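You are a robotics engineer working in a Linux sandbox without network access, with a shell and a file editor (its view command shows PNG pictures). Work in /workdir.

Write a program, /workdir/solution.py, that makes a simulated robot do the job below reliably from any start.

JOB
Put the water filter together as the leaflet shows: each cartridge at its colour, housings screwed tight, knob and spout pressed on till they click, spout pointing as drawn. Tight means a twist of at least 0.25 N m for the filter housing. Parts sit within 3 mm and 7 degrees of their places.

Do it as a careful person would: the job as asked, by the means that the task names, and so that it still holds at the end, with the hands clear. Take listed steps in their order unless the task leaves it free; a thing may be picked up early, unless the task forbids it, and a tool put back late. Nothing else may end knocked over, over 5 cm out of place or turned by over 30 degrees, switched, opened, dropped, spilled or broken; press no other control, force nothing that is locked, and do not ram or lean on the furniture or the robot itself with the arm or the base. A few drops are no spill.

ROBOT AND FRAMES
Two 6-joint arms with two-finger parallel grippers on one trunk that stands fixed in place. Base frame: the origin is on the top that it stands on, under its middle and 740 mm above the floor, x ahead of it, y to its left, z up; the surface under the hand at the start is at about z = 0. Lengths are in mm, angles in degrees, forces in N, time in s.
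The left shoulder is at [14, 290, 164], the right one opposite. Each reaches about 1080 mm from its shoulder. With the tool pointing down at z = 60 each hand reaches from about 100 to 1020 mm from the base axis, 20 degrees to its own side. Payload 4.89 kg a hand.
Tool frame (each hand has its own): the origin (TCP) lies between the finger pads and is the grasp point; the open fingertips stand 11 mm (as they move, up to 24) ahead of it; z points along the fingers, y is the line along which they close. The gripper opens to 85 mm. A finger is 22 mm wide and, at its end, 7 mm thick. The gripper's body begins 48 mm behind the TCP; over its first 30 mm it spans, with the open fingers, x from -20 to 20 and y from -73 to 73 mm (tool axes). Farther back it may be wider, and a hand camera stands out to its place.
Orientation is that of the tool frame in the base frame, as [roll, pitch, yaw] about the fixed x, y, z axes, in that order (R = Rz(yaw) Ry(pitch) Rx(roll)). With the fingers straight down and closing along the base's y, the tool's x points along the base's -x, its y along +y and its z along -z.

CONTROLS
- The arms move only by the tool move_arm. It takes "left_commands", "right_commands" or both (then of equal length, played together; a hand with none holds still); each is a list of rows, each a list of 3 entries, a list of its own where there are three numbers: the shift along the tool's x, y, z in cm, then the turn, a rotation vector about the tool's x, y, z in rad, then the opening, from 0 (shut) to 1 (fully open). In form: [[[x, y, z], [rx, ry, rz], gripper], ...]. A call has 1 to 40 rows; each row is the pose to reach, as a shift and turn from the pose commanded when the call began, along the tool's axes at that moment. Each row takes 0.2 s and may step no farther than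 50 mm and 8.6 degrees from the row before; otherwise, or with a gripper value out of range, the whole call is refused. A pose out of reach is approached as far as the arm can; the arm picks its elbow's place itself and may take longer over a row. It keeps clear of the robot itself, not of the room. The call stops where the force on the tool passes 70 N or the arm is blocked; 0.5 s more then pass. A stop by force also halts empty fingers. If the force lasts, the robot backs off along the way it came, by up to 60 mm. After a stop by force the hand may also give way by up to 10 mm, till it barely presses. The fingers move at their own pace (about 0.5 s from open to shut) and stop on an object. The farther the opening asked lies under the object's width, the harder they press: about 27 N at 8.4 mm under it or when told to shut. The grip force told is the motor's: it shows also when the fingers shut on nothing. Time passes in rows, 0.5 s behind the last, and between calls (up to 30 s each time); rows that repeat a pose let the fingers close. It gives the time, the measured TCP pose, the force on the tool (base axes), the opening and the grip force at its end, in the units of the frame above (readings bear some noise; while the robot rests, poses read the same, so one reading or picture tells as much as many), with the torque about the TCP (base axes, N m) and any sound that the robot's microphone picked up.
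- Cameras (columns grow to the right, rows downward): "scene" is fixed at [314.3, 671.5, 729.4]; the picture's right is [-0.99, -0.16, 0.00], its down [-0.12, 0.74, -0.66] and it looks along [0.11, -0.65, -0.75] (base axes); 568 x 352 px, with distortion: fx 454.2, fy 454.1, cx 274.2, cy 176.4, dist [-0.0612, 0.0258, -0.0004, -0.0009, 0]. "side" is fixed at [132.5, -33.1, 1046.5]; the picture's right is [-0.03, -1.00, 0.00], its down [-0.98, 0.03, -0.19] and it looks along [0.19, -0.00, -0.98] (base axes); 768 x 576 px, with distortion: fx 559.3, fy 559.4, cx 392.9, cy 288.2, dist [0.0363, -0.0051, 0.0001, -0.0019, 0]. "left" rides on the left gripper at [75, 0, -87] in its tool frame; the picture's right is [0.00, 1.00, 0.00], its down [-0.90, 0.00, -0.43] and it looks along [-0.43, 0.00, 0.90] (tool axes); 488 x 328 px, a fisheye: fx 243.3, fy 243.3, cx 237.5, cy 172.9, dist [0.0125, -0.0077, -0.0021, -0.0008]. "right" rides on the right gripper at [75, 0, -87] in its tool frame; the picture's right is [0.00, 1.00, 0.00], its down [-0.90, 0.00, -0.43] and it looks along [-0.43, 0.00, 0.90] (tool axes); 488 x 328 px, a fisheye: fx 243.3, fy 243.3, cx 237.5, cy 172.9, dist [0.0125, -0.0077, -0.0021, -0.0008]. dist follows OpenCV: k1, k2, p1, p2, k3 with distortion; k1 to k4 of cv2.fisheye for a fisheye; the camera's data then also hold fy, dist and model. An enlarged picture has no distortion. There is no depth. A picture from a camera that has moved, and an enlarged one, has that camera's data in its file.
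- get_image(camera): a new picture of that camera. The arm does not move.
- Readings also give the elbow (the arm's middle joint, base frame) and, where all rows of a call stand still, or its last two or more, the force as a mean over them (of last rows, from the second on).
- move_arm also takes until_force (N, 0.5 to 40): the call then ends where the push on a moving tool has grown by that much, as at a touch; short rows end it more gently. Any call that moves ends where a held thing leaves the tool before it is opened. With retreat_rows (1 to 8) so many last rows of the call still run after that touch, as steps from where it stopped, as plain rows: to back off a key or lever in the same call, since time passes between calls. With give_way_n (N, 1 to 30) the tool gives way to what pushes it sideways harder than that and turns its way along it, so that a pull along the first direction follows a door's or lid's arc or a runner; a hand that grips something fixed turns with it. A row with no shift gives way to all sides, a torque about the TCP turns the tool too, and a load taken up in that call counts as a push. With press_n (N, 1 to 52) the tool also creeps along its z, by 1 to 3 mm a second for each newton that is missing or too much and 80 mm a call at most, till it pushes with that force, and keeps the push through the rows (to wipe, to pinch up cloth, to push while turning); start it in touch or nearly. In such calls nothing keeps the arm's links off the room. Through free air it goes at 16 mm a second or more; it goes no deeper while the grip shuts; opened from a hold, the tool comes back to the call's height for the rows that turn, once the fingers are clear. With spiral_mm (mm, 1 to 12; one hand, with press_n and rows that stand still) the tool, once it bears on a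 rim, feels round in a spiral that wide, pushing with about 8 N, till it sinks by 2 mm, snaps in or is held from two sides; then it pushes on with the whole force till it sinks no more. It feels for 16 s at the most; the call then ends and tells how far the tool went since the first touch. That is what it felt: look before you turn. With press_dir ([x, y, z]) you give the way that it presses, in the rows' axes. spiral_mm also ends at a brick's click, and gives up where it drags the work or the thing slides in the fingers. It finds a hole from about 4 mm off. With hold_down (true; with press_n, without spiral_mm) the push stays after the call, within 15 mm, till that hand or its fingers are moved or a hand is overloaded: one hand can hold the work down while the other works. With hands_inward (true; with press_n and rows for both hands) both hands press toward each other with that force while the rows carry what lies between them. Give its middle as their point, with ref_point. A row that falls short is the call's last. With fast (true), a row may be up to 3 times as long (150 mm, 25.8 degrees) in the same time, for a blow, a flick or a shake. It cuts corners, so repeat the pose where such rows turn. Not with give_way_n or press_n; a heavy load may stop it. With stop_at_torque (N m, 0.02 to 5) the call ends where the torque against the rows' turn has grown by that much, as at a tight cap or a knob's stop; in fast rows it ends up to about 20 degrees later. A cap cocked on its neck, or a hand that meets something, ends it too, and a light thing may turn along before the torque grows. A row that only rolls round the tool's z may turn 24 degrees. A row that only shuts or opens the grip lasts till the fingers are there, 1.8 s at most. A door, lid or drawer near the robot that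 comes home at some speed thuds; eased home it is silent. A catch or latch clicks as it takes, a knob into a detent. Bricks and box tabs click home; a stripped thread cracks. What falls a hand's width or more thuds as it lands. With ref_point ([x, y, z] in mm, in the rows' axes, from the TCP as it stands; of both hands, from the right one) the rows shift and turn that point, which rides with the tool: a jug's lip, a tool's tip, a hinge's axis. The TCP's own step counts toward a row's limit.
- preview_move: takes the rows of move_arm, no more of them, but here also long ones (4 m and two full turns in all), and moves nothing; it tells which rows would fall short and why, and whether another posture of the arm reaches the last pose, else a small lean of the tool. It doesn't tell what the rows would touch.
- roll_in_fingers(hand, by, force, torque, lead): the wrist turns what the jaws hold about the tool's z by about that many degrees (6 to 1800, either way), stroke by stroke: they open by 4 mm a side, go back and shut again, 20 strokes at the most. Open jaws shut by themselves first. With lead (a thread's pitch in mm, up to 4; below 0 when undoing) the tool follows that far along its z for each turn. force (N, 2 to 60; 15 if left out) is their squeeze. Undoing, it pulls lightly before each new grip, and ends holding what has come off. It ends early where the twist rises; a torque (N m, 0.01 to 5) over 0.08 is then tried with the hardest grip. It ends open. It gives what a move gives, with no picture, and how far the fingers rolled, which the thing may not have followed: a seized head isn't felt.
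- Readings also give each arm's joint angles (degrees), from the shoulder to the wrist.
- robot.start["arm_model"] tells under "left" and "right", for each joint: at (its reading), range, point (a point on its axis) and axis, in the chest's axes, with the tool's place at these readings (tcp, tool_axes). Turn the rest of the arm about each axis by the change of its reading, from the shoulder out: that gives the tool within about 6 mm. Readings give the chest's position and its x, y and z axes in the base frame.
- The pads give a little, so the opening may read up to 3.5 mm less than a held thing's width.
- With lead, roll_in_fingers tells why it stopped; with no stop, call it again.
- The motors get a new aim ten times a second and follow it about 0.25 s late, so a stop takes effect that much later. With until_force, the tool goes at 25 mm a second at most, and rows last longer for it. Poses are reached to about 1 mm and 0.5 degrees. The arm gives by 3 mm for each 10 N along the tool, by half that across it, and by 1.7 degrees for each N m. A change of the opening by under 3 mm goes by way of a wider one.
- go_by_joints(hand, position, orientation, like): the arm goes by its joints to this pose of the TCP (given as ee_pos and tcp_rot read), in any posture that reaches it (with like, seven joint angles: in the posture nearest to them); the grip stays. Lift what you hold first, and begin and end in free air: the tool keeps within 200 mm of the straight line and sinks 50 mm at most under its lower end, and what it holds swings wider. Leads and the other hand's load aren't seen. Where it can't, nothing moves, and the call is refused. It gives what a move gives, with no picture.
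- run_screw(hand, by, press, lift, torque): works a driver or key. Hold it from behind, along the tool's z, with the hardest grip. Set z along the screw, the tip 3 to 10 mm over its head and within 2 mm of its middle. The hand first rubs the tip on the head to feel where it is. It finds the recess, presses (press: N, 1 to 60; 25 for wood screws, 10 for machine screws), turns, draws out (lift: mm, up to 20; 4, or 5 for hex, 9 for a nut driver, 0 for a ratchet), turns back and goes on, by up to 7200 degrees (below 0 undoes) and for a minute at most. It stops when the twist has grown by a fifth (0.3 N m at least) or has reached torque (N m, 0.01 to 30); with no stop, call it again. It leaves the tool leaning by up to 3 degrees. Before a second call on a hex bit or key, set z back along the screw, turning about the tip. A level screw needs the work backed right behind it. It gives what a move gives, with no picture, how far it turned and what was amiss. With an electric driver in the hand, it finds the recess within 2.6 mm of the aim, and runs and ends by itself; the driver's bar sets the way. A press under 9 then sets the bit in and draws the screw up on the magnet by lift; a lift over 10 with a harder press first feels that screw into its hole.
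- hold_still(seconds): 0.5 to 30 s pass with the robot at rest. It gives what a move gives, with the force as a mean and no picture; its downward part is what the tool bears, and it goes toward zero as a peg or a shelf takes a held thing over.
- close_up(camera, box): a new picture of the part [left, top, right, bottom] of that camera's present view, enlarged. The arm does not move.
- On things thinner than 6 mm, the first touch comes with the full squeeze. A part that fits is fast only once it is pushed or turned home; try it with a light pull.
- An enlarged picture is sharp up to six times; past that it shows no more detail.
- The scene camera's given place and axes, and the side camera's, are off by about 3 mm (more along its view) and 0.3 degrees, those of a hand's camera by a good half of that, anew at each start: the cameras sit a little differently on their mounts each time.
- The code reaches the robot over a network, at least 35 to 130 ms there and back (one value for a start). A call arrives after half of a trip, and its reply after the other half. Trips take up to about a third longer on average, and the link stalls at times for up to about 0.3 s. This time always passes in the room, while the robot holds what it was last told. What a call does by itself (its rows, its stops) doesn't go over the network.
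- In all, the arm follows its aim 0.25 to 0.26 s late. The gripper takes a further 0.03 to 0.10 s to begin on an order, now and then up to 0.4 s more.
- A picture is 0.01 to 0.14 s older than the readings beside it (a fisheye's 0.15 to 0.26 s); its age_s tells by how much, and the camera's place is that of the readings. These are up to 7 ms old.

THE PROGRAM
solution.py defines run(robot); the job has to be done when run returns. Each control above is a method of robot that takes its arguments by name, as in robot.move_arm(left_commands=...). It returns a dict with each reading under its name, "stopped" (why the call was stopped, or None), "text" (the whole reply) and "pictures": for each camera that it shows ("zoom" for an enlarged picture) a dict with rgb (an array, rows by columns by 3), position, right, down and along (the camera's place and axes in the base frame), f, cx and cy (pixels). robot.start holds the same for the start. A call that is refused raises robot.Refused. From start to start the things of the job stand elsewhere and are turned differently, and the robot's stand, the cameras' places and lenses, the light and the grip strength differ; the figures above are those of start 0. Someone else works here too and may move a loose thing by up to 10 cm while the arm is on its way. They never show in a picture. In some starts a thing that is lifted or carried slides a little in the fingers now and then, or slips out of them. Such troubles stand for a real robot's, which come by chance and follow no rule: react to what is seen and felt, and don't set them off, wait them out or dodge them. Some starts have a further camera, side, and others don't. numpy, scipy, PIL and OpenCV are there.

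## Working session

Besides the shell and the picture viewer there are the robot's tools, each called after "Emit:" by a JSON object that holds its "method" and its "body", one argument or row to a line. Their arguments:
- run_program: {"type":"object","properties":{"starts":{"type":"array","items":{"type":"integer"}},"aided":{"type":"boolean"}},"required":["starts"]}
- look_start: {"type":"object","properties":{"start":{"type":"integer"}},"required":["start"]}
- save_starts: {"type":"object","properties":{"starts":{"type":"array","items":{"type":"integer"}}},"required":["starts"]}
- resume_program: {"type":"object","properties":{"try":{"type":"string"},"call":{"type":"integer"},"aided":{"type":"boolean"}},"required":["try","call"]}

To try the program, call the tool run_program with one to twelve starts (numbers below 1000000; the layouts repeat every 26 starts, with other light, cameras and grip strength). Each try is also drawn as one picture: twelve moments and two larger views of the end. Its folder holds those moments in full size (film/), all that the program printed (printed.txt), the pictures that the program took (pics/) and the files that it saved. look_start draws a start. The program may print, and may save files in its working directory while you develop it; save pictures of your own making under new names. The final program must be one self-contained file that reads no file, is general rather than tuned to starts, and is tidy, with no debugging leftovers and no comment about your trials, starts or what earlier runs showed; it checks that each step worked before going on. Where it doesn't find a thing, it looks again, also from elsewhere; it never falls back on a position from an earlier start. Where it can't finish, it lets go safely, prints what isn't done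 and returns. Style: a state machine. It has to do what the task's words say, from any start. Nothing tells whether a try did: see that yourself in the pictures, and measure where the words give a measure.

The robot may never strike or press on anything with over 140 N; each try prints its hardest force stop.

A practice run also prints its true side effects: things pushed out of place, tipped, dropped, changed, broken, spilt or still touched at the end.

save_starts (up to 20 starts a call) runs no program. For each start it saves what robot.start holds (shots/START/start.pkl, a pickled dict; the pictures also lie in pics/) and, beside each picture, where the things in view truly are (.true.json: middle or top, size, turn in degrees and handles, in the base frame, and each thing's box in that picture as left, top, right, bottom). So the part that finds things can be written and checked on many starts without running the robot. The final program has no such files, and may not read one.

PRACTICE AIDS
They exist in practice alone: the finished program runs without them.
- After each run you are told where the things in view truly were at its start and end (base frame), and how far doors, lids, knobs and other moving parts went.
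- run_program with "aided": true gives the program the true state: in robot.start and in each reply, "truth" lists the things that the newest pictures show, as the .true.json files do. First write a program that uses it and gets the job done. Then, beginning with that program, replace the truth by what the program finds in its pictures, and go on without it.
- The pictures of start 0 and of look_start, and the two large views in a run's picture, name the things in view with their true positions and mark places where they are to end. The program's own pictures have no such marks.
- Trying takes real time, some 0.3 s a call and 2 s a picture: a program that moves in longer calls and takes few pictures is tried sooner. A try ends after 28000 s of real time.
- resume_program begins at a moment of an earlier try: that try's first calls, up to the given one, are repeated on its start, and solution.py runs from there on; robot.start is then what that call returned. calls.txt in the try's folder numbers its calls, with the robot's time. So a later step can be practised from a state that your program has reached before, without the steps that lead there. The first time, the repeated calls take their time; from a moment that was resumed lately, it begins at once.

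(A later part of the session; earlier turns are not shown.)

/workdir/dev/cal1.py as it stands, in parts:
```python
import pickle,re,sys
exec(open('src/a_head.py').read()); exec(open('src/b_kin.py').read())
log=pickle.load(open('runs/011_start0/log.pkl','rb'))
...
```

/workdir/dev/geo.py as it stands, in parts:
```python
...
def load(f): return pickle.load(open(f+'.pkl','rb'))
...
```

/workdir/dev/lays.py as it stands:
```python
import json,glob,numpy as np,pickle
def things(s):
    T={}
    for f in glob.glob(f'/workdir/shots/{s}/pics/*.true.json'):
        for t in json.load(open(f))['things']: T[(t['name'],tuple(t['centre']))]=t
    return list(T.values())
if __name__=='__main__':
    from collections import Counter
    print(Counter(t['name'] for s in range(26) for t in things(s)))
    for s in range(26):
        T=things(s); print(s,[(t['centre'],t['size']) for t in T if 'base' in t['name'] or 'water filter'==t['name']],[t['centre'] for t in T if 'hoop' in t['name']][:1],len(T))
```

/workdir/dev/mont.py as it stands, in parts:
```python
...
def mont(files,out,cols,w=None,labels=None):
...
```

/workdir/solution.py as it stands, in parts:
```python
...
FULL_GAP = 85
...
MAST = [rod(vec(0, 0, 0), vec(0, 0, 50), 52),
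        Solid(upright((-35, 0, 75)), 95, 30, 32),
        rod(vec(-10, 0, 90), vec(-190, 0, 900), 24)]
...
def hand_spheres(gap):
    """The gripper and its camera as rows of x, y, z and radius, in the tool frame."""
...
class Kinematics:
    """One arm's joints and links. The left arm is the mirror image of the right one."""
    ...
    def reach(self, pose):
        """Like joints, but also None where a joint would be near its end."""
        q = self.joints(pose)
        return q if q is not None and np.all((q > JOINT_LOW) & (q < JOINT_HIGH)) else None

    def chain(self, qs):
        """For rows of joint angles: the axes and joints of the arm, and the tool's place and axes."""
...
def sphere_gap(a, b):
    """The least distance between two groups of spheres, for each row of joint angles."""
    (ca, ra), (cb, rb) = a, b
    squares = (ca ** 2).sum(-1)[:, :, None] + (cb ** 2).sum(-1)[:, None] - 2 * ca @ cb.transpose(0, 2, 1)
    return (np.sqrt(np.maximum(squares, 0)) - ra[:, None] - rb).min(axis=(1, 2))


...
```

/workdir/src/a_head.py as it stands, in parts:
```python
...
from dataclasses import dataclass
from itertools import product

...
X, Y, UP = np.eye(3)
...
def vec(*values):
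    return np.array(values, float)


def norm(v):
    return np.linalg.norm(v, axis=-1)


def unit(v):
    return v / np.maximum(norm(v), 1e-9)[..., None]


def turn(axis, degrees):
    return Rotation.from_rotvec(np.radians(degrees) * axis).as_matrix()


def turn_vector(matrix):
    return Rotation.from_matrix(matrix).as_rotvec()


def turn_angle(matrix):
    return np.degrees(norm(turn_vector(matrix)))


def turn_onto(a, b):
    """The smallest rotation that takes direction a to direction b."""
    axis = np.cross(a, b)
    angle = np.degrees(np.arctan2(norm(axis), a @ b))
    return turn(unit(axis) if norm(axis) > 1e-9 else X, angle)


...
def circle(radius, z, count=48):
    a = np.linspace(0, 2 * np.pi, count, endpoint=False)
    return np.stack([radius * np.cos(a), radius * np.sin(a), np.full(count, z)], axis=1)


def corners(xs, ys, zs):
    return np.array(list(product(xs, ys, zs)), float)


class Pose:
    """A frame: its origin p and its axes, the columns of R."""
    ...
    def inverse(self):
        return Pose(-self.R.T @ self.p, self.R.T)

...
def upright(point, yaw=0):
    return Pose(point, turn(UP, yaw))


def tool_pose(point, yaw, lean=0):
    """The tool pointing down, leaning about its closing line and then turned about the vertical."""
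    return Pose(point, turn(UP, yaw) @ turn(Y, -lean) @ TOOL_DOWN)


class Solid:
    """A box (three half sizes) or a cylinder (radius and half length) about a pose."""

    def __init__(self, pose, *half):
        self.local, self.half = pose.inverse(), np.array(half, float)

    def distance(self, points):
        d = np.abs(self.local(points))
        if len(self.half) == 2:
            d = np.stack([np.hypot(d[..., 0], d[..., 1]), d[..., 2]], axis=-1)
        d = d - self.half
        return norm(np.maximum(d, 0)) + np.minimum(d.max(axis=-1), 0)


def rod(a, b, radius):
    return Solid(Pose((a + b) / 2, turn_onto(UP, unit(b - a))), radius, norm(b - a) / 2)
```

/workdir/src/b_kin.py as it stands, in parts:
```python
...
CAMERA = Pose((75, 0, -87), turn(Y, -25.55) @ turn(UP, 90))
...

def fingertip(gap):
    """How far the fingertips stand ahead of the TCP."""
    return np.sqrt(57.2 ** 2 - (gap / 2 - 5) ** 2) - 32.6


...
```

```bash
cd /workdir && python3 - <<'EOF'
s=open('src/a_head.py').read()
i=s.index('class Solid:')
s=s[:i]+'''class Solid:
    """A box (three half sizes) or a cylinder (radius and half length), with rounded edges."""

    def __init__(self, pose, half, colour=None, rounding=0):
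        self.pose, self.half, self.colour = pose, vec(*half), colour
        core = self.half - rounding
        steps = np.radians([0, 22.5, 45, 67.5, 90] if rounding else [0])
        bevel = list(zip(rounding * np.cos(steps), rounding * np.sin(steps)))
        if len(half) == 2:
            hull = [circle(core[0] + out, sign * (core[1] + up)) for out, up in bevel for sign in (-1, 1)]
        else:
            hull = [corner + circle(out, np.sign(corner[2]) * up, 16 if rounding else 1)
                    for corner in corners(*np.outer(core, (-1, 1))) for out, up in bevel]
        self.hull = pose(np.concatenate(hull))

    def distance(self, points):
        d = np.abs(self.pose.inverse()(points))
        if len(self.half) == 2:
            d = np.stack([np.hypot(d[..., 0], d[..., 1]), d[..., 2]], axis=-1)
        d = d - self.half
        return norm(np.maximum(d, 0)) + np.minimum(d.max(axis=-1), 0)


def rod(a, b, radius, colour=None, rounding=0):
    a, b = vec(*a), vec(*b)
    return Solid(Pose((a + b) / 2, turn_onto(UP, unit(b - a))), (radius, norm(b - a) / 2), colour, rounding)


def post(bottom, top, radius, colour=None, rounding=0, at=(0, 0)):
    return rod((*at, bottom), (*at, top), radius, colour, rounding)


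def slab(length, width, height, colour=None, rounding=0):
    return Solid(Pose((0, 0, height / 2)), (length / 2, width / 2, height / 2), colour, rounding)
'''
open('src/a_head.py','w').write(s)
s=open('src/b_kin.py').read()
i=s.index('MAST = '); j=s.index('def fingertip')
s=s[:i]+'''MAST = [post(0, 46, 50), Solid(Pose((-28, 0, 96)), (102, 28, 15)), rod((-7, 0, 50), (-195, 0, 930), 22)]


'''+s[j:]
open('src/b_kin.py','w').write(s)
EOF
python3 dev/cal1.py | grep -E '^1 (FAIL|ok)' | awk '{ if ($2=="FAIL") printf "F(%s,%s) ", $(NF-4), $(NF-3); else printf "ok(%s) ", $(NF-2)}'; python3 - <<'EOF'
import json,numpy as np
exec(open('/workdir/src/a_head.py').read()); exec(open('/workdir/src/b_kin.py').read())
print(); print(CAMERA.R.T)
import pickle
for s in (0,1,2,15):
    d=pickle.load(open(f'/workdir/shots/{s}/start.pkl','rb'))
    for k in('left','right'):
        p=d['pictures'][k]; T=Pose(d[k+'_ee_pos'],Rotation.from_euler('xyz',d[k+'_tcp_rot'],degrees=True).as_matrix())
        C=T.inverse()@Pose(p['position'],np.array([p['right'],p['down'],p['along']]).T)
        print(s,k,C.p.round(2),np.degrees(turn_vector(CAMERA.R.T@C.R)).round(2),d[k+'_tcp_rot'],p['f'],p['cx'],p['dist'][0])
EOF
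```

```text
F(9,-10) F(4,-21) F(-3,-4) F(-7,-28) F(-1,-8) ok(15) ok(12) F(26,-4) F(18,-4) F(-3,-8) F(27,4) F(-3,-5) F(138,112) F(30,5) F(6,4) F(7,6) F(8,6) F(5,4) F(-20,-13) ok(14) F(4,2) F(39,13) F(24,0) F(12,-10) F(-7,-8) F(11,10) F(28,2) F(1,-1) F(9,-26) F(-17,-20) ok(-3) F(-14,-15) F(-4,-7) F(20,-0) F(9,-19) F(20,-4) F(8,7) F(7,-16) F(13,-12) F(1,-28) F(-6,-12) ok(-10) F(16,-9) F(34,7) F(15,-9) F(6,5) F(13,-6) ok(-17) F(15,-8) 
[[ 2.00330696e-16  1.00000000e+00  9.57675244e-17]
 [-9.02209249e-01  2.22044605e-16 -4.31298587e-01]
 [-4.31298587e-01  0.00000000e+00  9.02209249e-01]]
0 left [ 75.1  -0.  -86.2] [-0.    0.01 -0.03] [-180.0, 0.0, 180.0] 243.3 237.5 0.0125
0 right [ 74.5  -1.9 -86.9] [ 0.01  0.01 -0.02] [-180.0, 0.0, 180.0] 243.3 237.5 0.0125
1 left [ 75.   -0.1 -85.8] [ 0.06 -0.    0.05] [180.0, 0.0, 180.0] 243.3 237.5 0.0125
1 right [ 76.1   1.6 -86.7] [0.08 0.02 0.05] [180.0, 0.0, 180.0] 243.3 237.5 0.0125
2 left [ 75.   -0.1 -86.5] [ 0.06 -0.13 -0.04] [180.0, 0.0, 180.0] 243.3 237.5 0.0125
2 right [ 75.3   1.5 -87.1] [ 0.08 -0.12 -0.05] [-180.0, 0.0, 180.0] 243.3 237.5 0.0125
15 left [ 75.1  -0.2 -86.2] [0.05 0.   0.03] [180.0, 0.0, -180.0] 243.3 237.5 0.0125
15 right [ 74.1   1.  -87.3] [0.06 0.   0.03] [180.0, 0.0, -180.0] 243.3 237.5 0.0125
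```

```bash
cd /workdir && cat > src/c_parts.py <<'EOF'
# ---------------------------------------------------------------------------------------------
# The things on the table. Each has its origin in the middle of its foot, with z up.
# ---------------------------------------------------------------------------------------------

@dataclass(eq=False)
class Kind:
    name: str
    solids: list
    width: float = 0    # between the pads
    grip: float = 0     # height at which it is held
    seat: float = 0     # height of its foot when it is home
    entry: float = 0    # height of the rim that its foot has to pass on the way there

    @property
    def colour(self):
        return self.solids[0].colour

    @property
    def height(self):
        return max(solid.hull[:, 2].max() for solid in self.solids)


def gooseneck():
    bend = np.radians(np.linspace(0, 180, 9))
    line = [(0, 0, 52)] + [(31 - 31 * np.cos(a), 0, 126 + 31 * np.sin(a)) for a in bend] + [(62, 0, 109)]
    return [rod(a, b, 5, "chrome") for a, b in zip(line, line[1:])]


# On the base, x runs from the inlet to the tap and y to the rear.
NECKS = [(-120, 0), (-35, 0), (50, 0)]
STEM, SOCKET = (138, -28), (138, 24)
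BASE = Kind("base", [slab(340, 104, 31, "white", 4)]
            + [post(31, 47, 23, at=neck) for neck in NECKS]
            + [post(47, 63, 6.5, "grey", 2, at=neck) for neck in NECKS]
            + [post(35, 48, 4.5, "brass", 1, at=STEM), post(31, 59, 11.5, at=SOCKET),
               rod((-140, 52, 16), (-140, 69, 16), 7)])
LEAFLET = Kind("leaflet", [Solid(Pose((0, 96, 132), turn(X, 54)), (210, 164, 2), "white"),
                           Solid(Pose((0, 170, 100)), (210, 25, 100))])
BOARD = Kind("seal board", [slab(230, 70, 12, "brown"), slab(220, 36, 18)])
HOLDER = Kind("spout holder", [slab(80, 80, 12, "brown"), post(12, 46, 15, "brown")])

SEAL = Kind("seal", [post(0, 4, 28, "red")], width=56, grip=18, seat=31, entry=47)
CARTRIDGES = [Kind(f"{colour} cartridge", [post(0, 90, 18, colour)], width=36, grip=85, seat=47, entry=63)
              for colour in ("yellow", "black", "green")]
HOUSING = Kind("housing", [post(87, 117, 27.2, "blue"), post(0, 12, 27, "blue"), post(12, 87, 25)],
               width=55, grip=107, seat=34.6, entry=47)
KNOB = Kind("knob", [post(0, 24, 13, "black")], width=26, grip=31, seat=35, entry=48)
SPOUT = Kind("spout", [post(26, 48, 10.5, "chrome"), post(0, 26, 6, "chrome")] + gooseneck(),
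             width=10, grip=142, seat=33, entry=59)


@dataclass(eq=False)
class Thing:
    kind: Kind
    pose: Pose

    @property
    def middle(self):
        return self.pose(self.kind.height / 2 * UP)

    def distance(self, points):
        local = self.pose.inverse()(points)
        return np.min([solid.distance(local) for solid in self.kind.solids], axis=0)

    def spheres(self):
        """Rows of x, y, z and radius that fill a thing made of cylinders."""
        rows = []
        for solid in self.kind.solids:
            radius, half = solid.half
            span = max(half - radius / 2, 0)
            rows += [(*self.pose(solid.pose(z * UP)), radius)
                     for z in np.linspace(-span, span, 1 + int(np.ceil(span / radius)))]
        return np.array(rows)


EOF
cat > src/e_arm.py <<'EOF'
# ---------------------------------------------------------------------------------------------
# Moving the arms
# ---------------------------------------------------------------------------------------------

ROW_TIME, ROW_SHIFT, ROW_TURN, MOST_ROWS = 0.2, 44, 8, 40
PARKS = [vec(pan, -20, 60, 40, 90, 0) for pan in (45, 0, -45)]
TRAVEL_ROOM = vec(18, 28, 12, 20)   # to the things, the arm itself, the mast and the other arm
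WORK_ROOM = vec(2, 18, 0, 10)


class Setback(Exception):
    """A step did not go as it should."""


class Rig:
    """The robot, its latest readings, and the things that are known to stand around it."""

    def __init__(self, robot):
        self.robot, self.reply = robot, robot.start
        self.things = []
        self.arms = [Arm(self, side) for side in ("left", "right")]

    def call(self, control, **arguments):
        reply = getattr(self.robot, control)(**arguments)
        if "left_ee_pos" in reply:
            self.reply = reply
        return reply


class Arm:
    def __init__(self, rig, side):
        self.rig, self.side = rig, side
        self.kinematics = Kinematics(side, rig.reply["arm_model"][side]["point"][0])
        self.opening = FULL_GAP
        self.load = None    # the held thing, with its pose in the tool frame
        self.mount = CAMERA
        self.calibrated = False

    def reading(self, name):
        return np.array(self.rig.reply[f"{self.side}_{name}"], float)

    @property
    def other(self):
        return next(arm for arm in self.rig.arms if arm is not self)

    @property
    def pose(self):
        return Pose(self.reading("ee_pos"), Rotation.from_euler("xyz", self.reading("tcp_rot"), True).as_matrix())

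    @property
    def joints(self):
        return self.kinematics.joints(self.pose)

    @property
    def gap(self):
        return float(self.reading("finger_gap"))

    def spheres(self, qs, gap=None, load=None):
        hand = hand_spheres(self.gap if gap is None else gap)
        return self.kinematics.spheres(qs, hand if load is None else np.r_[hand, load.spheres()])

    def room(self, qs, gap=None, load=None, ignore=(), other=None):
        """For rows of joint angles: the distances that TRAVEL_ROOM lists."""
        links = self.spheres(qs, gap, load)
        centres, radii = (np.concatenate(items, axis=axis) for items, axis in zip(zip(*links.values()), (1, 0)))
        to_things = (centres[..., 2] - radii)[:, len(links["shoulder"][1]):].min(axis=1) + WORK_ROOM[0]
        for thing in self.rig.things:
            if thing not in ignore:
                to_things = np.minimum(to_things, (thing.distance(centres) - radii).min(axis=1))
        to_itself = np.min([sphere_gap(links[a], links[b]) for a in ("hand", "wrist")
                            for b in ("shoulder", "upper arm")], axis=0)
        to_mast = np.min([(solid.distance(centres) - radii).min(axis=1) for solid in MAST], axis=0)
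        others = self.other.spheres(self.other.joints if other is None else other).values()
        to_other = np.min([sphere_gap((centres, radii), group) for group in others], axis=0)
        return np.stack([to_things, to_itself, to_mast, to_other], axis=1)

    def rows(self, poses):
        here = self.pose.inverse()
        steps = [here @ pose for pose in poses]
        return {f"{self.side}_commands": [[(step.p / 10).tolist(), turn_vector(step.R).tolist(),
                                           self.opening / FULL_GAP] for step in steps]}

    def play(self, poses, **options):
        """Run one call of rows through the poses."""
        reply = self.rig.call("move_arm", **self.rows(poses), **options)
        if reply["stopped"] and not options:
            raise Setback(f"the {self.side} arm was stopped: {reply['stopped']}")
        return reply

    def glide(self, goal, speed=150, rest=0, **options):
        """Move in a straight line, then stand still for some rows."""
        here = self.pose
        shift, twist = goal.p - here.p, turn_vector(here.R.T @ goal.R)
        count = np.ceil(max(norm(shift) / (speed * ROW_TIME), np.degrees(norm(twist)) / ROW_TURN, 1))
        shares = np.linspace(0, 1, min(int(count), MOST_ROWS - rest) + 1)[1:]
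        poses = [Pose(here.p + t * shift, here.R @ Rotation.from_rotvec(t * twist).as_matrix()) for t in shares]
        return self.play(poses + rest * [goal], **options)

    def settle(self, goal, within=0.4):
        """Correct the small error that a move leaves."""
        for _ in range(4):
            if norm(self.pose.p - goal.p) < within and turn_angle(self.pose.R.T @ goal.R) < within:
                break
            self.glide(goal, speed=80)

    def set_fingers(self, opening):
        self.opening = float(np.clip(opening, 0, FULL_GAP))
        return self.play([self.pose])

    def line(self, a, b):
        """Rows of joint angles that lead from a to b in steps that the arm accepts."""
        qs = np.linspace(a, b, 31)
        tcp, axes = self.kinematics.chain(qs)[3:]
        twists = Rotation.from_matrix(axes[:-1].transpose(0, 2, 1) @ axes[1:]).magnitude()
        effort = np.max([norm(np.diff(tcp, axis=0)) / ROW_SHIFT, np.degrees(twists) / ROW_TURN,
                         np.abs(np.diff(qs, axis=0)).max(axis=1) / (1.5 * ROW_TURN)], axis=0)
        spent = np.r_[0, np.cumsum(effort + 1e-6)]
        shares = np.interp(np.linspace(0, spent[-1], int(np.ceil(spent[-1])) + 1), spent, np.linspace(0, 1, 31))
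        return a + shares[1:, None] * (b - a)

    def is_clear(self, qs, gap):
        """Whether a path keeps its distance; it may be as close as its ends are, near these."""
        qs = np.r_[qs[:1], np.stack([(qs[:-1] + qs[1:]) / 2, qs[1:]], axis=1).reshape(-1, 6)]
        room = self.room(qs, gap, self.load)
        way = np.r_[0, np.cumsum(norm(np.diff(self.kinematics.chain(qs)[3], axis=0)))][:, None]
        near_ends = np.minimum(room[0] + 0.06 * way, room[-1] + 0.06 * (way[-1] - way)) - 1.5
        return np.all(room >= np.minimum(TRAVEL_ROOM, near_ends))

    def routes(self, target):
        """Clear paths to these joint angles, the shortest first."""
        kinematics, start = self.kinematics, self.joints
        gap = max(self.gap, self.opening)

        def above(q):
            raised = [kinematics.reach(kinematics.poses(q)[0].raised(height)) for height in (50, 120, 220)]
            return [[]] + [[q] for q in raised if q is not None]

        def through(stops):
            stops = [start, *stops, target]
            return np.concatenate([[start]] + [self.line(a, b) for a, b in zip(stops, stops[1:])])

        rises, drops = above(start), above(target)
        detours = [np.r_[pan, lift, elbow, lift + elbow, 90, (start[5] + target[5]) / 2]
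                   for pan in (start[0], (start[0] + target[0]) / 2, target[0], 10)
                   for lift, elbow in ((-20, 100), (10, 65), (-20, 60))]
        for middles in ([[]], [[q] for q in detours]):
            paths = [through(rise + middle + drop) for rise, middle, drop in product(rises, middles, drops)]
            yield from (path for path in sorted(paths, key=len) if self.is_clear(path, gap))

    def accepts(self, poses):
        """Whether the robot itself finds these poses within its reach."""
        picked = np.unique(np.linspace(0, len(poses) - 1, MOST_ROWS).round().astype(int))
        try:
            reply = self.rig.call("preview_move", **self.rows([poses[i] for i in picked]))
        except self.rig.robot.Refused:
            return False
        return "fall short" not in reply["text"]

    def travel(self, goal, then=()):
        """Go round all that is in the way to a pose, if the poses in `then` can be reached from it."""
        target = self.kinematics.reach(goal)
        if target is None:
            return False
        for path in islice(self.routes(target), 3):
            poses = self.kinematics.poses(path[1:])
            if self.accepts(poses + list(then)):
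                self.follow(poses)
                return True
        return False

    def follow(self, poses):
        while poses:
            here = self.pose
            count = len(list(takewhile(lambda pose: turn_angle(here.R.T @ pose.R) < 165, poses[:MOST_ROWS - 2])))
            leg, poses = poses[:count], poses[count:]
            halfway = Pose((here.p + leg[0].p) / 2,
                           here.R @ Rotation.from_rotvec(turn_vector(here.R.T @ leg[0].R) / 2).as_matrix())
            self.play([halfway] + leg + leg[-1:])
            if norm(self.pose.p - leg[-1].p) > 15:
                raise Setback(f"the {self.side} arm fell short of its path")

    def is_parked(self):
        return any(np.abs(self.joints - park).max() < 5 for park in PARKS)

    def park(self):
        if not self.is_parked() and not any(self.travel(pose) for pose in self.kinematics.poses(PARKS)):
            raise Setback(f"the {self.side} arm finds no way to its resting place")


EOF
sed -i 's/^from itertools import product/from itertools import islice, product, takewhile/' src/a_head.py
printf '\n\n' >> src/a_head.py; tail -c 100 src/a_head.py | od -c | tail -3
cat > dev/exp_survey.py <<'EOF'
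import pickle,time
LAYBASE={1:(413,30),2:(413,130),10:(413,30),15:(313,130)}
def run(robot):
    t0=time.time()
    rig=Rig(robot); log=[]
    rig.things=[Thing(Kind('unseen',[slab(600,1600,275)]),upright((600,0,0)))]
    truth={}
    def shot(arm,tag,zoom=None):
        if zoom is None: r=rig.call('get_image',camera=arm.side); p=r['pictures'][arm.side]
        else: r=rig.call('close_up',camera=arm.side,box=zoom); p=r['pictures']['zoom']
        for t in r.get('truth',[]): truth[(t['name'],tuple(t['centre']))]=t
        log.append(dict(tag=tag,side=arm.side,pic=p,reply={k:v for k,v in rig.reply.items() if k not in('pictures','arm_model')},own={k:v for k,v in r.items() if k not in('pictures','arm_model')}))
    L,R=rig.arms
    R.park()
    for arm in (L,R):
        s=1 if arm is L else -1
        print('survey',arm.travel(tool_pose((385,s*190+50,450),0,15)),arm.pose.p,rig.reply['time_s'])
        shot(arm,'survey')
        rig.things=[Thing(Kind('unseen',[slab(600,1600,130)]),upright((500,0,0)))]
        for t in truth.values():
            if 'leaflet' in t['name']:
                P=upright(t['centre'][:2]+[0],t['yaw']); rig.things.append(Thing(LEAFLET,P@Pose((0,-96,0))))
            if t['name']=='filter spout': rig.things.append(Thing(Kind('s',[post(0,185,45)]),upright(t['centre'][:2]+[0])))
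        b=[t['centre'] for t in truth.values() if t['name']=='water filter base']
        if not b: print('no base'); break
        B=upright((b[0][0]-8,b[0][1],0),-90)
        for k,(x,y,z,yaw) in enumerate([(0,-70,190,0),(40,0,175,90),(-40,0,175,-90)]):
            ok=arm.travel(tool_pose(B((x,y,z)),yaw))
            print('cal',ok,arm.pose.p,rig.reply['time_s'])
            if ok:
                shot(arm,f'cal{k}')
                if k: shot(arm,f'calz{k}',[158,40,318,200])
        arm.park()
    pickle.dump(dict(log=log,truth=list(truth.values())),open('log.pkl','wb'))
    print('real',time.time()-t0,rig.reply['time_s'])
EOF
cat > dev/build.sh <<'EOF'
#!/bin/bash
# usage: dev/build.sh [extra files]
cd /workdir; cat src/*.py "$@" > solution.py; python3 -m py_compile solution.py && wc -l solution.py
EOF
chmod +x dev/build.sh; dev/build.sh dev/exp_survey.py; python3 -c "
exec(open('/workdir/solution.py').read())
P=tool_pose((385,240,450),0,15); C=P@CAMERA; print(C.p,C.axis,P.axis)
K=Kinematics('right',(60,-420)); print([p.p for p in K.poses(PARKS)])"
```

```text
0000120   c   o   l   o   u   r   ,       r   o   u   n   d   i   n   g
0000140   )  \n  \n  \n
0000144
558 solution.py
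[290.0383061 240.        514.6241185] [ 0.65011138  0.         -0.75983893] [ 0.25881905  0.         -0.96592583]
[array([ 111.34598056, -179.14940208,  621.65878554]), array([ 266.61418208, -286.        ,  621.65878554]), array([ 300.85059792, -471.34598056,  621.65878554])]
```

```bash
cd /workdir && sed -i 's/s\*190+50,450),0,15)/s*190+50,430),0,-15)/' dev/exp_survey.py && dev/build.sh dev/exp_survey.py
```

```text
558 solution.py
```

Emit:
{"method": "run_program", "body": {
  "starts": [1,15],
  "aided": true
}}

```text
start 1: the program ran to its end; ended at 6 s after 5 calls; force stops 0; side effects: none; picture: runs/012_start1/film.png
truly, at the start (base frame, mm): filter seal middle [276.0, 183.0, 20.0], turned 70.0 degrees; sediment cartridge middle [459.0, 297.0, 45.0], turned -116.0 degrees; filter seal middle [250.0, 113.0, 20.0], turned 70.0 degrees; carbon cartridge middle [364.0, 296.0, 45.0], turned -101.0 degrees; filter seal middle [225.0, 42.0, 20.0], turned 70.0 degrees; mineral cartridge middle [426.0, 365.0, 45.0], turned -71.0 degrees; filter housing middle [204.0, -219.0, 59.0], turned 5.0 degrees; filter housing middle [326.0, -338.0, 59.0], turned 22.0 degrees; filter housing middle [290.0, -166.0, 59.0], turned -64.0 degrees; filter spout middle [495.0, -338.0, 101.0], turned -71.0 degrees; filter tap knob middle [166.0, -60.0, 12.0], turned -107.0 degrees; spout holder middle [486.0, -310.0, 23.0], turned -96.0 degrees; water filter leaflet middle [631.0, 15.0, 133.0], turned -83.0 degrees; tall plate hoop middle [506.0, -580.0, 64.0], turned -90.0 degrees; tall plate hoop middle [464.0, -580.0, 64.0], turned -90.0 degrees; tall plate hoop middle [422.0, -580.0, 64.0], turned -90.0 degrees
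truly, at the end (base frame, mm): filter seal middle [276.0, 183.0, 20.0], turned 70.0 degrees; sediment cartridge middle [459.0, 297.0, 45.0], turned -116.0 degrees; filter seal middle [250.0, 113.0, 20.0], turned 70.0 degrees; carbon cartridge middle [364.0, 296.0, 45.0], turned -101.0 degrees; filter seal middle [225.0, 42.0, 20.0], turned 70.0 degrees; mineral cartridge middle [426.0, 365.0, 45.0], turned -71.0 degrees; filter housing middle [204.0, -219.0, 59.0], turned 5.0 degrees; filter housing middle [326.0, -338.0, 59.0], turned 22.0 degrees; filter housing middle [290.0, -166.0, 59.0], turned -64.0 degrees; filter spout middle [495.0, -338.0, 101.0], turned -71.0 degrees; filter tap knob middle [166.0, -60.0, 12.0], turned -107.0 degrees
survey True [386.2 237.8 428.2] 6.0
no base
real 6.383724212646484 6.0

start 15: the program ran to its end; ended at 43 s after 36 calls; force stops 0; side effects: none; picture: runs/012_start15/film.png
truly, at the start (base frame, mm): filter seal middle [158.0, 151.0, 20.0], turned 83.0 degrees; sediment cartridge middle [307.0, 507.0, 45.0], turned -122.0 degrees; filter seal middle [149.0, 77.0, 20.0], turned 83.0 degrees; carbon cartridge middle [401.0, 351.0, 45.0], turned 36.0 degrees; filter seal middle [140.0, 2.0, 20.0], turned 83.0 degrees; mineral cartridge middle [224.0, 413.0, 45.0], turned -103.0 degrees; filter housing middle [208.0, -211.0, 59.0], turned -96.0 degrees; filter housing middle [322.0, -278.0, 59.0], turned -31.0 degrees; filter housing middle [347.0, -125.0, 59.0], turned 136.0 degrees; filter spout middle [508.0, -210.0, 101.0], turned -88.0 degrees; filter tap knob middle [221.0, -133.0, 12.0], turned 64.0 degrees; water filter leaflet middle [557.0, 180.0, 133.0], turned -91.0 degrees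; spout holder middle [507.0, -181.0, 23.0], turned -113.0 degrees; tall plate hoop middle [406.0, -480.0, 64.0], turned -90.0 degrees; tall plate hoop middle [364.0, -480.0, 64.0], turned -90.0 degrees; tall plate hoop middle [322.0, -480.0, 64.0], turned -90.0 degrees
truly, at the end (base frame, mm): filter seal middle [158.0, 151.0, 20.0], turned 83.0 degrees; sediment cartridge middle [307.0, 507.0, 45.0], turned -122.0 degrees; filter seal middle [149.0, 77.0, 20.0], turned 83.0 degrees; carbon cartridge middle [401.0, 351.0, 45.0], turned 36.0 degrees; filter seal middle [140.0, 2.0, 20.0], turned 83.0 degrees; mineral cartridge middle [224.0, 413.0, 45.0], turned -103.0 degrees; filter housing middle [208.0, -211.0, 59.0], turned -96.0 degrees; filter housing middle [322.0, -278.0, 59.0], turned -31.0 degrees; filter housing middle [347.0, -125.0, 59.0], turned 136.0 degrees; filter spout middle [508.0, -210.0, 101.0], turned -88.0 degrees; filter tap knob middle [221.0, -133.0, 12.0], turned 64.0 degrees
survey True [384.5 238.7 430.2] 5.7
cal True [235.  131.1 191.2] 8.4
cal True [306.   89.8 172.6] 11.9
cal True [305.4 169.5 175.3] 18.6
survey True [ 385.5 -140.7  431.1] 24.9
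cal True [232.  128.8 188.5] 28.0
cal True [305.5  89.6 176. ] 31.5
cal True [304.3 169.9 174.6] 38.2
real 51.092530488967896 42.8
```

```bash
cd /workdir && cat > /tmp/a.py <<'EOF'
import pickle,sys
sys.path.insert(0,'dev'); from mont import mont
exec(open('src/a_head.py').read()); exec(open('src/b_kin.py').read())
L=pickle.load(open('runs/012_start15/log.pkl','rb'))['log']
for e in L:
    k=e['side']; d=e['reply']; p=e['pic']
    T=Pose(d[k+'_ee_pos'],Rotation.from_euler('xyz',d[k+'_tcp_rot'],degrees=True).as_matrix())
    C=T.inverse()@Pose(p['position'],np.array([p['right'],p['down'],p['along']]).T)
    print(e['tag'],k,C.p.round(2),(T.R@(C.p-CAMERA.p)).round(2),np.degrees(turn_vector(CAMERA.R.T@C.R)).round(2),d[k+'_tcp_rot'],p.get('age_s'),'ee' if k+'_ee_pos' in e['own'] else '-',p['f'],p['cx'],p['cy'])
mont([e['pic']['rgb'][...,::-1].copy() for e in L if 'z' not in e['tag']]+[e['pic']['rgb'][80:408,:,::-1].copy() for e in L if 'z' in e['tag']],'/tmp/m.png',4,460)
EOF
python3 /tmp/a.py
```

```text
survey left [ 7.474e+01 -5.000e-02 -8.650e+01] [ 0.13 -0.05 -0.55] [0.12 0.03 0.04] [179.9, -15.0, 180.0] 0.241 - 243.3 237.5 172.9
cal0 left [ 7.50e+01  3.00e-02 -8.65e+01] [ 0.    0.03 -0.5 ] [0.09 0.03 0.07] [-179.8, 0.0, -179.9] 0.222 - 243.3 237.5 172.9
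cal1 left [ 7.515e+01  7.000e-02 -8.650e+01] [-0.06 -0.15 -0.51] [ 0.04 -0.01  0.06] [-179.8, 0.3, -90.1] 0.239 - 243.3 237.5 172.9
calz1 left [ 7.515e+01  7.000e-02 -8.650e+01] [-0.06 -0.15 -0.51] [ 0.04 -0.02  0.08] [-179.8, 0.3, -90.1] 0.223 - 642.0 242.1 409.6
cal2 left [ 74.95  -0.13 -86.13] [-0.13 -0.05 -0.87] [ 0.07 -0.03  0.01] [-179.8, 0.1, 89.9] 0.215 - 243.3 237.5 172.9
calz2 left [ 74.95  -0.23 -86.13] [-0.23 -0.05 -0.87] [ 0.07 -0.02  0.01] [-179.8, 0.1, 89.9] 0.242 - 642.0 242.1 409.6
survey right [ 73.94   0.95 -87.32] [1.11 0.95 0.04] [0.06 0.02 0.01] [179.5, -14.9, -179.9] 0.195 - 243.3 237.5 172.9
cal0 right [ 73.85   1.07 -87.13] [1.14 1.07 0.11] [0.05 0.02 0.02] [-179.5, -0.3, -179.9] 0.189 - 243.3 237.5 172.9
cal1 right [ 74.2   -1.1  -87.26] [1.1  0.8  0.26] [ 0.01 -0.03  0.02] [-179.8, 0.2, -90.0] 0.17 - 243.3 237.5 172.9
calz1 right [ 74.2   -1.1  -87.26] [1.1  0.8  0.26] [ 0.01 -0.04  0.03] [-179.8, 0.2, -90.0] 0.187 - 642.0 242.1 409.6
cal2 right [ 76.1   0.8 -87. ] [0.8 1.1 0. ] [0.1  0.05 0.  ] [-180.0, 0.0, 90.0] 0.176 - 243.3 237.5 172.9
calz2 right [ 76.1   0.8 -87. ] [0.8 1.1 0. ] [ 0.11  0.06 -0.  ] [-180.0, 0.0, 90.0] 0.169 - 642.0 242.1 409.6
```

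View /tmp/m.png

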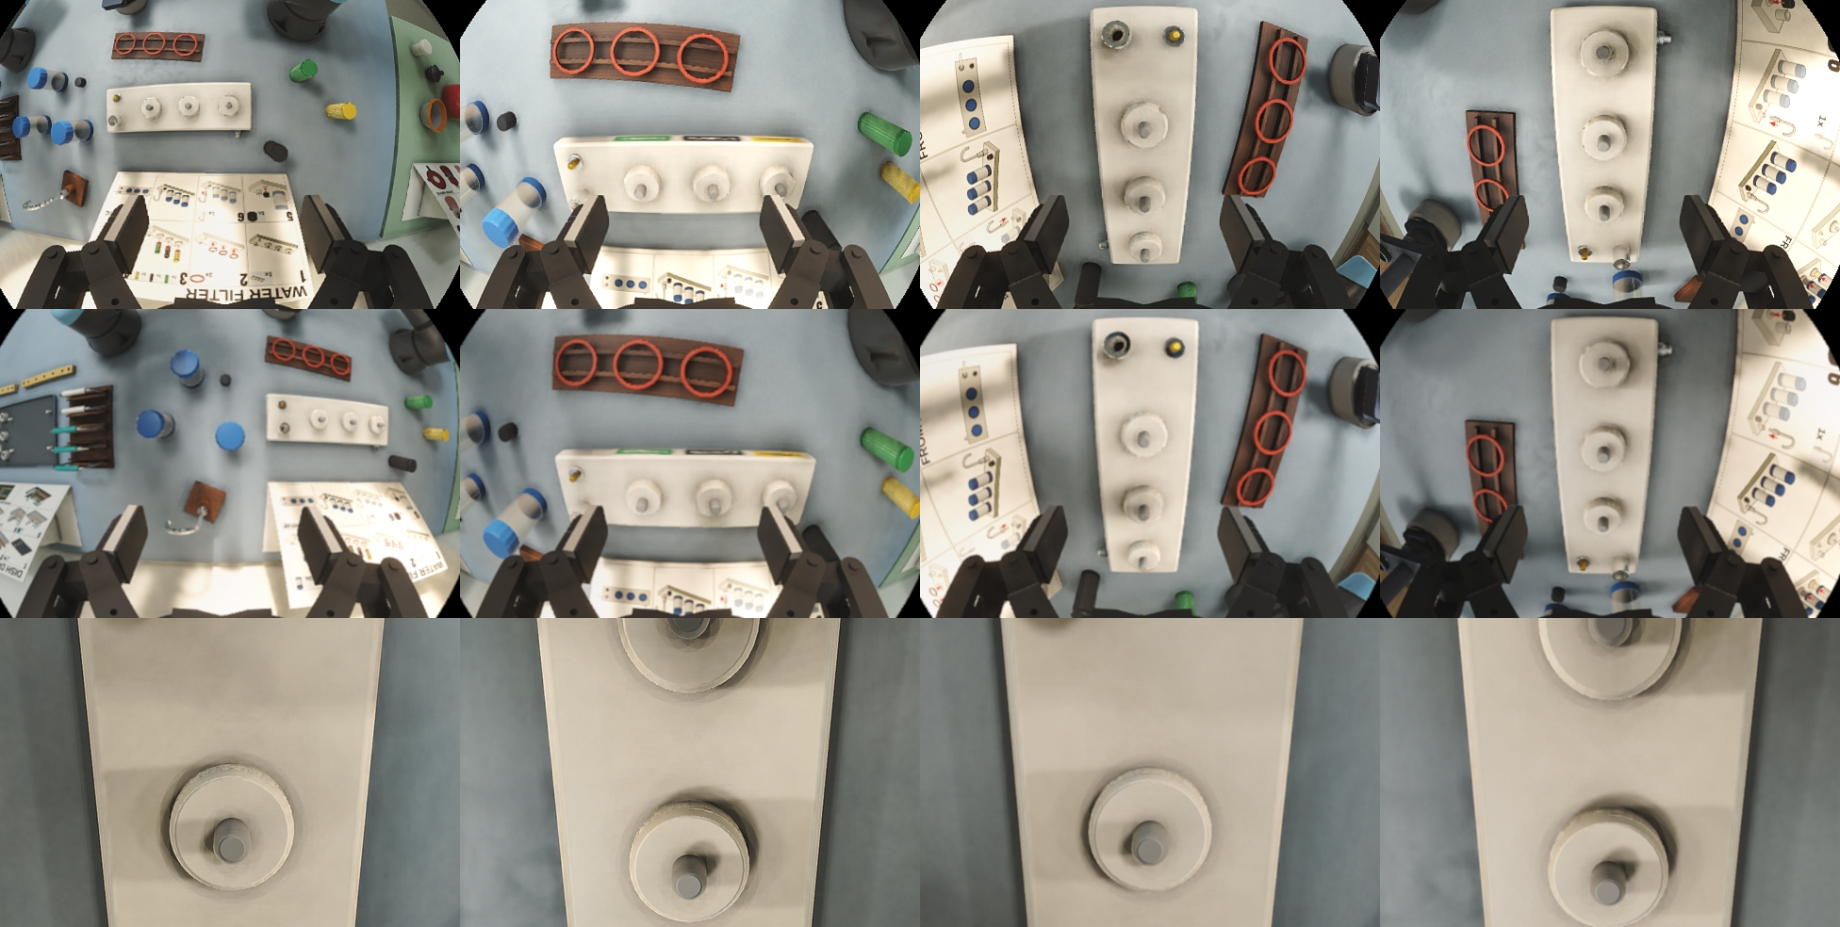

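```bash
cd /workdir && python3 - <<'EOF'
import sys; sys.path.insert(0,'dev')
from lays import things
tab={}
for s in range(26):
    T=things(s); L=[t for t in T if 'leaflet' in t['name']][0]
    b=[t['centre'] for t in T if 'base' in t['name']]
    if b: b=b[0][:2]
    else:
        h=max([t['centre'] for t in T if 'tall plate' in t['name']]); b=[h[0]-93,h[1]+610]
    tab[tuple(L['centre'][:2])]=b
s=open('dev/exp_survey.py').read()
s=s.replace("LAYBASE={1:(413,30),2:(413,130),10:(413,30),15:(313,130)}","LAYBASE="+repr(tab))
s=s.replace("b=[t['centre'] for t in truth.values() if t['name']=='water filter base']","b=[LAYBASE[tuple(t['centre'][:2])] for t in truth.values() if t['name']=='water filter leaflet']")
s=s.replace("print('survey',arm.travel(tool_pose((385,s*190+50,430),0,-15)),arm.pose.p,rig.reply['time_s'])","assert arm.travel(tool_pose((385,s*190+50,430),0,-15))")
s=s.replace("print('cal',ok,arm.pose.p,rig.reply['time_s'])","if not ok: print('no way',k,arm.side)")
s=s.replace("[(0,-70,190,0),(40,0,175,90),(-40,0,175,-90)]","[(-40,0,175,-90),(0,-100,190,0),(40,0,175,90)]").replace("if k: shot","if k!=1: shot")
open('dev/exp_survey.py','w').write(s)
EOF
dev/build.sh dev/exp_survey.py
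```

```text
558 solution.py
```

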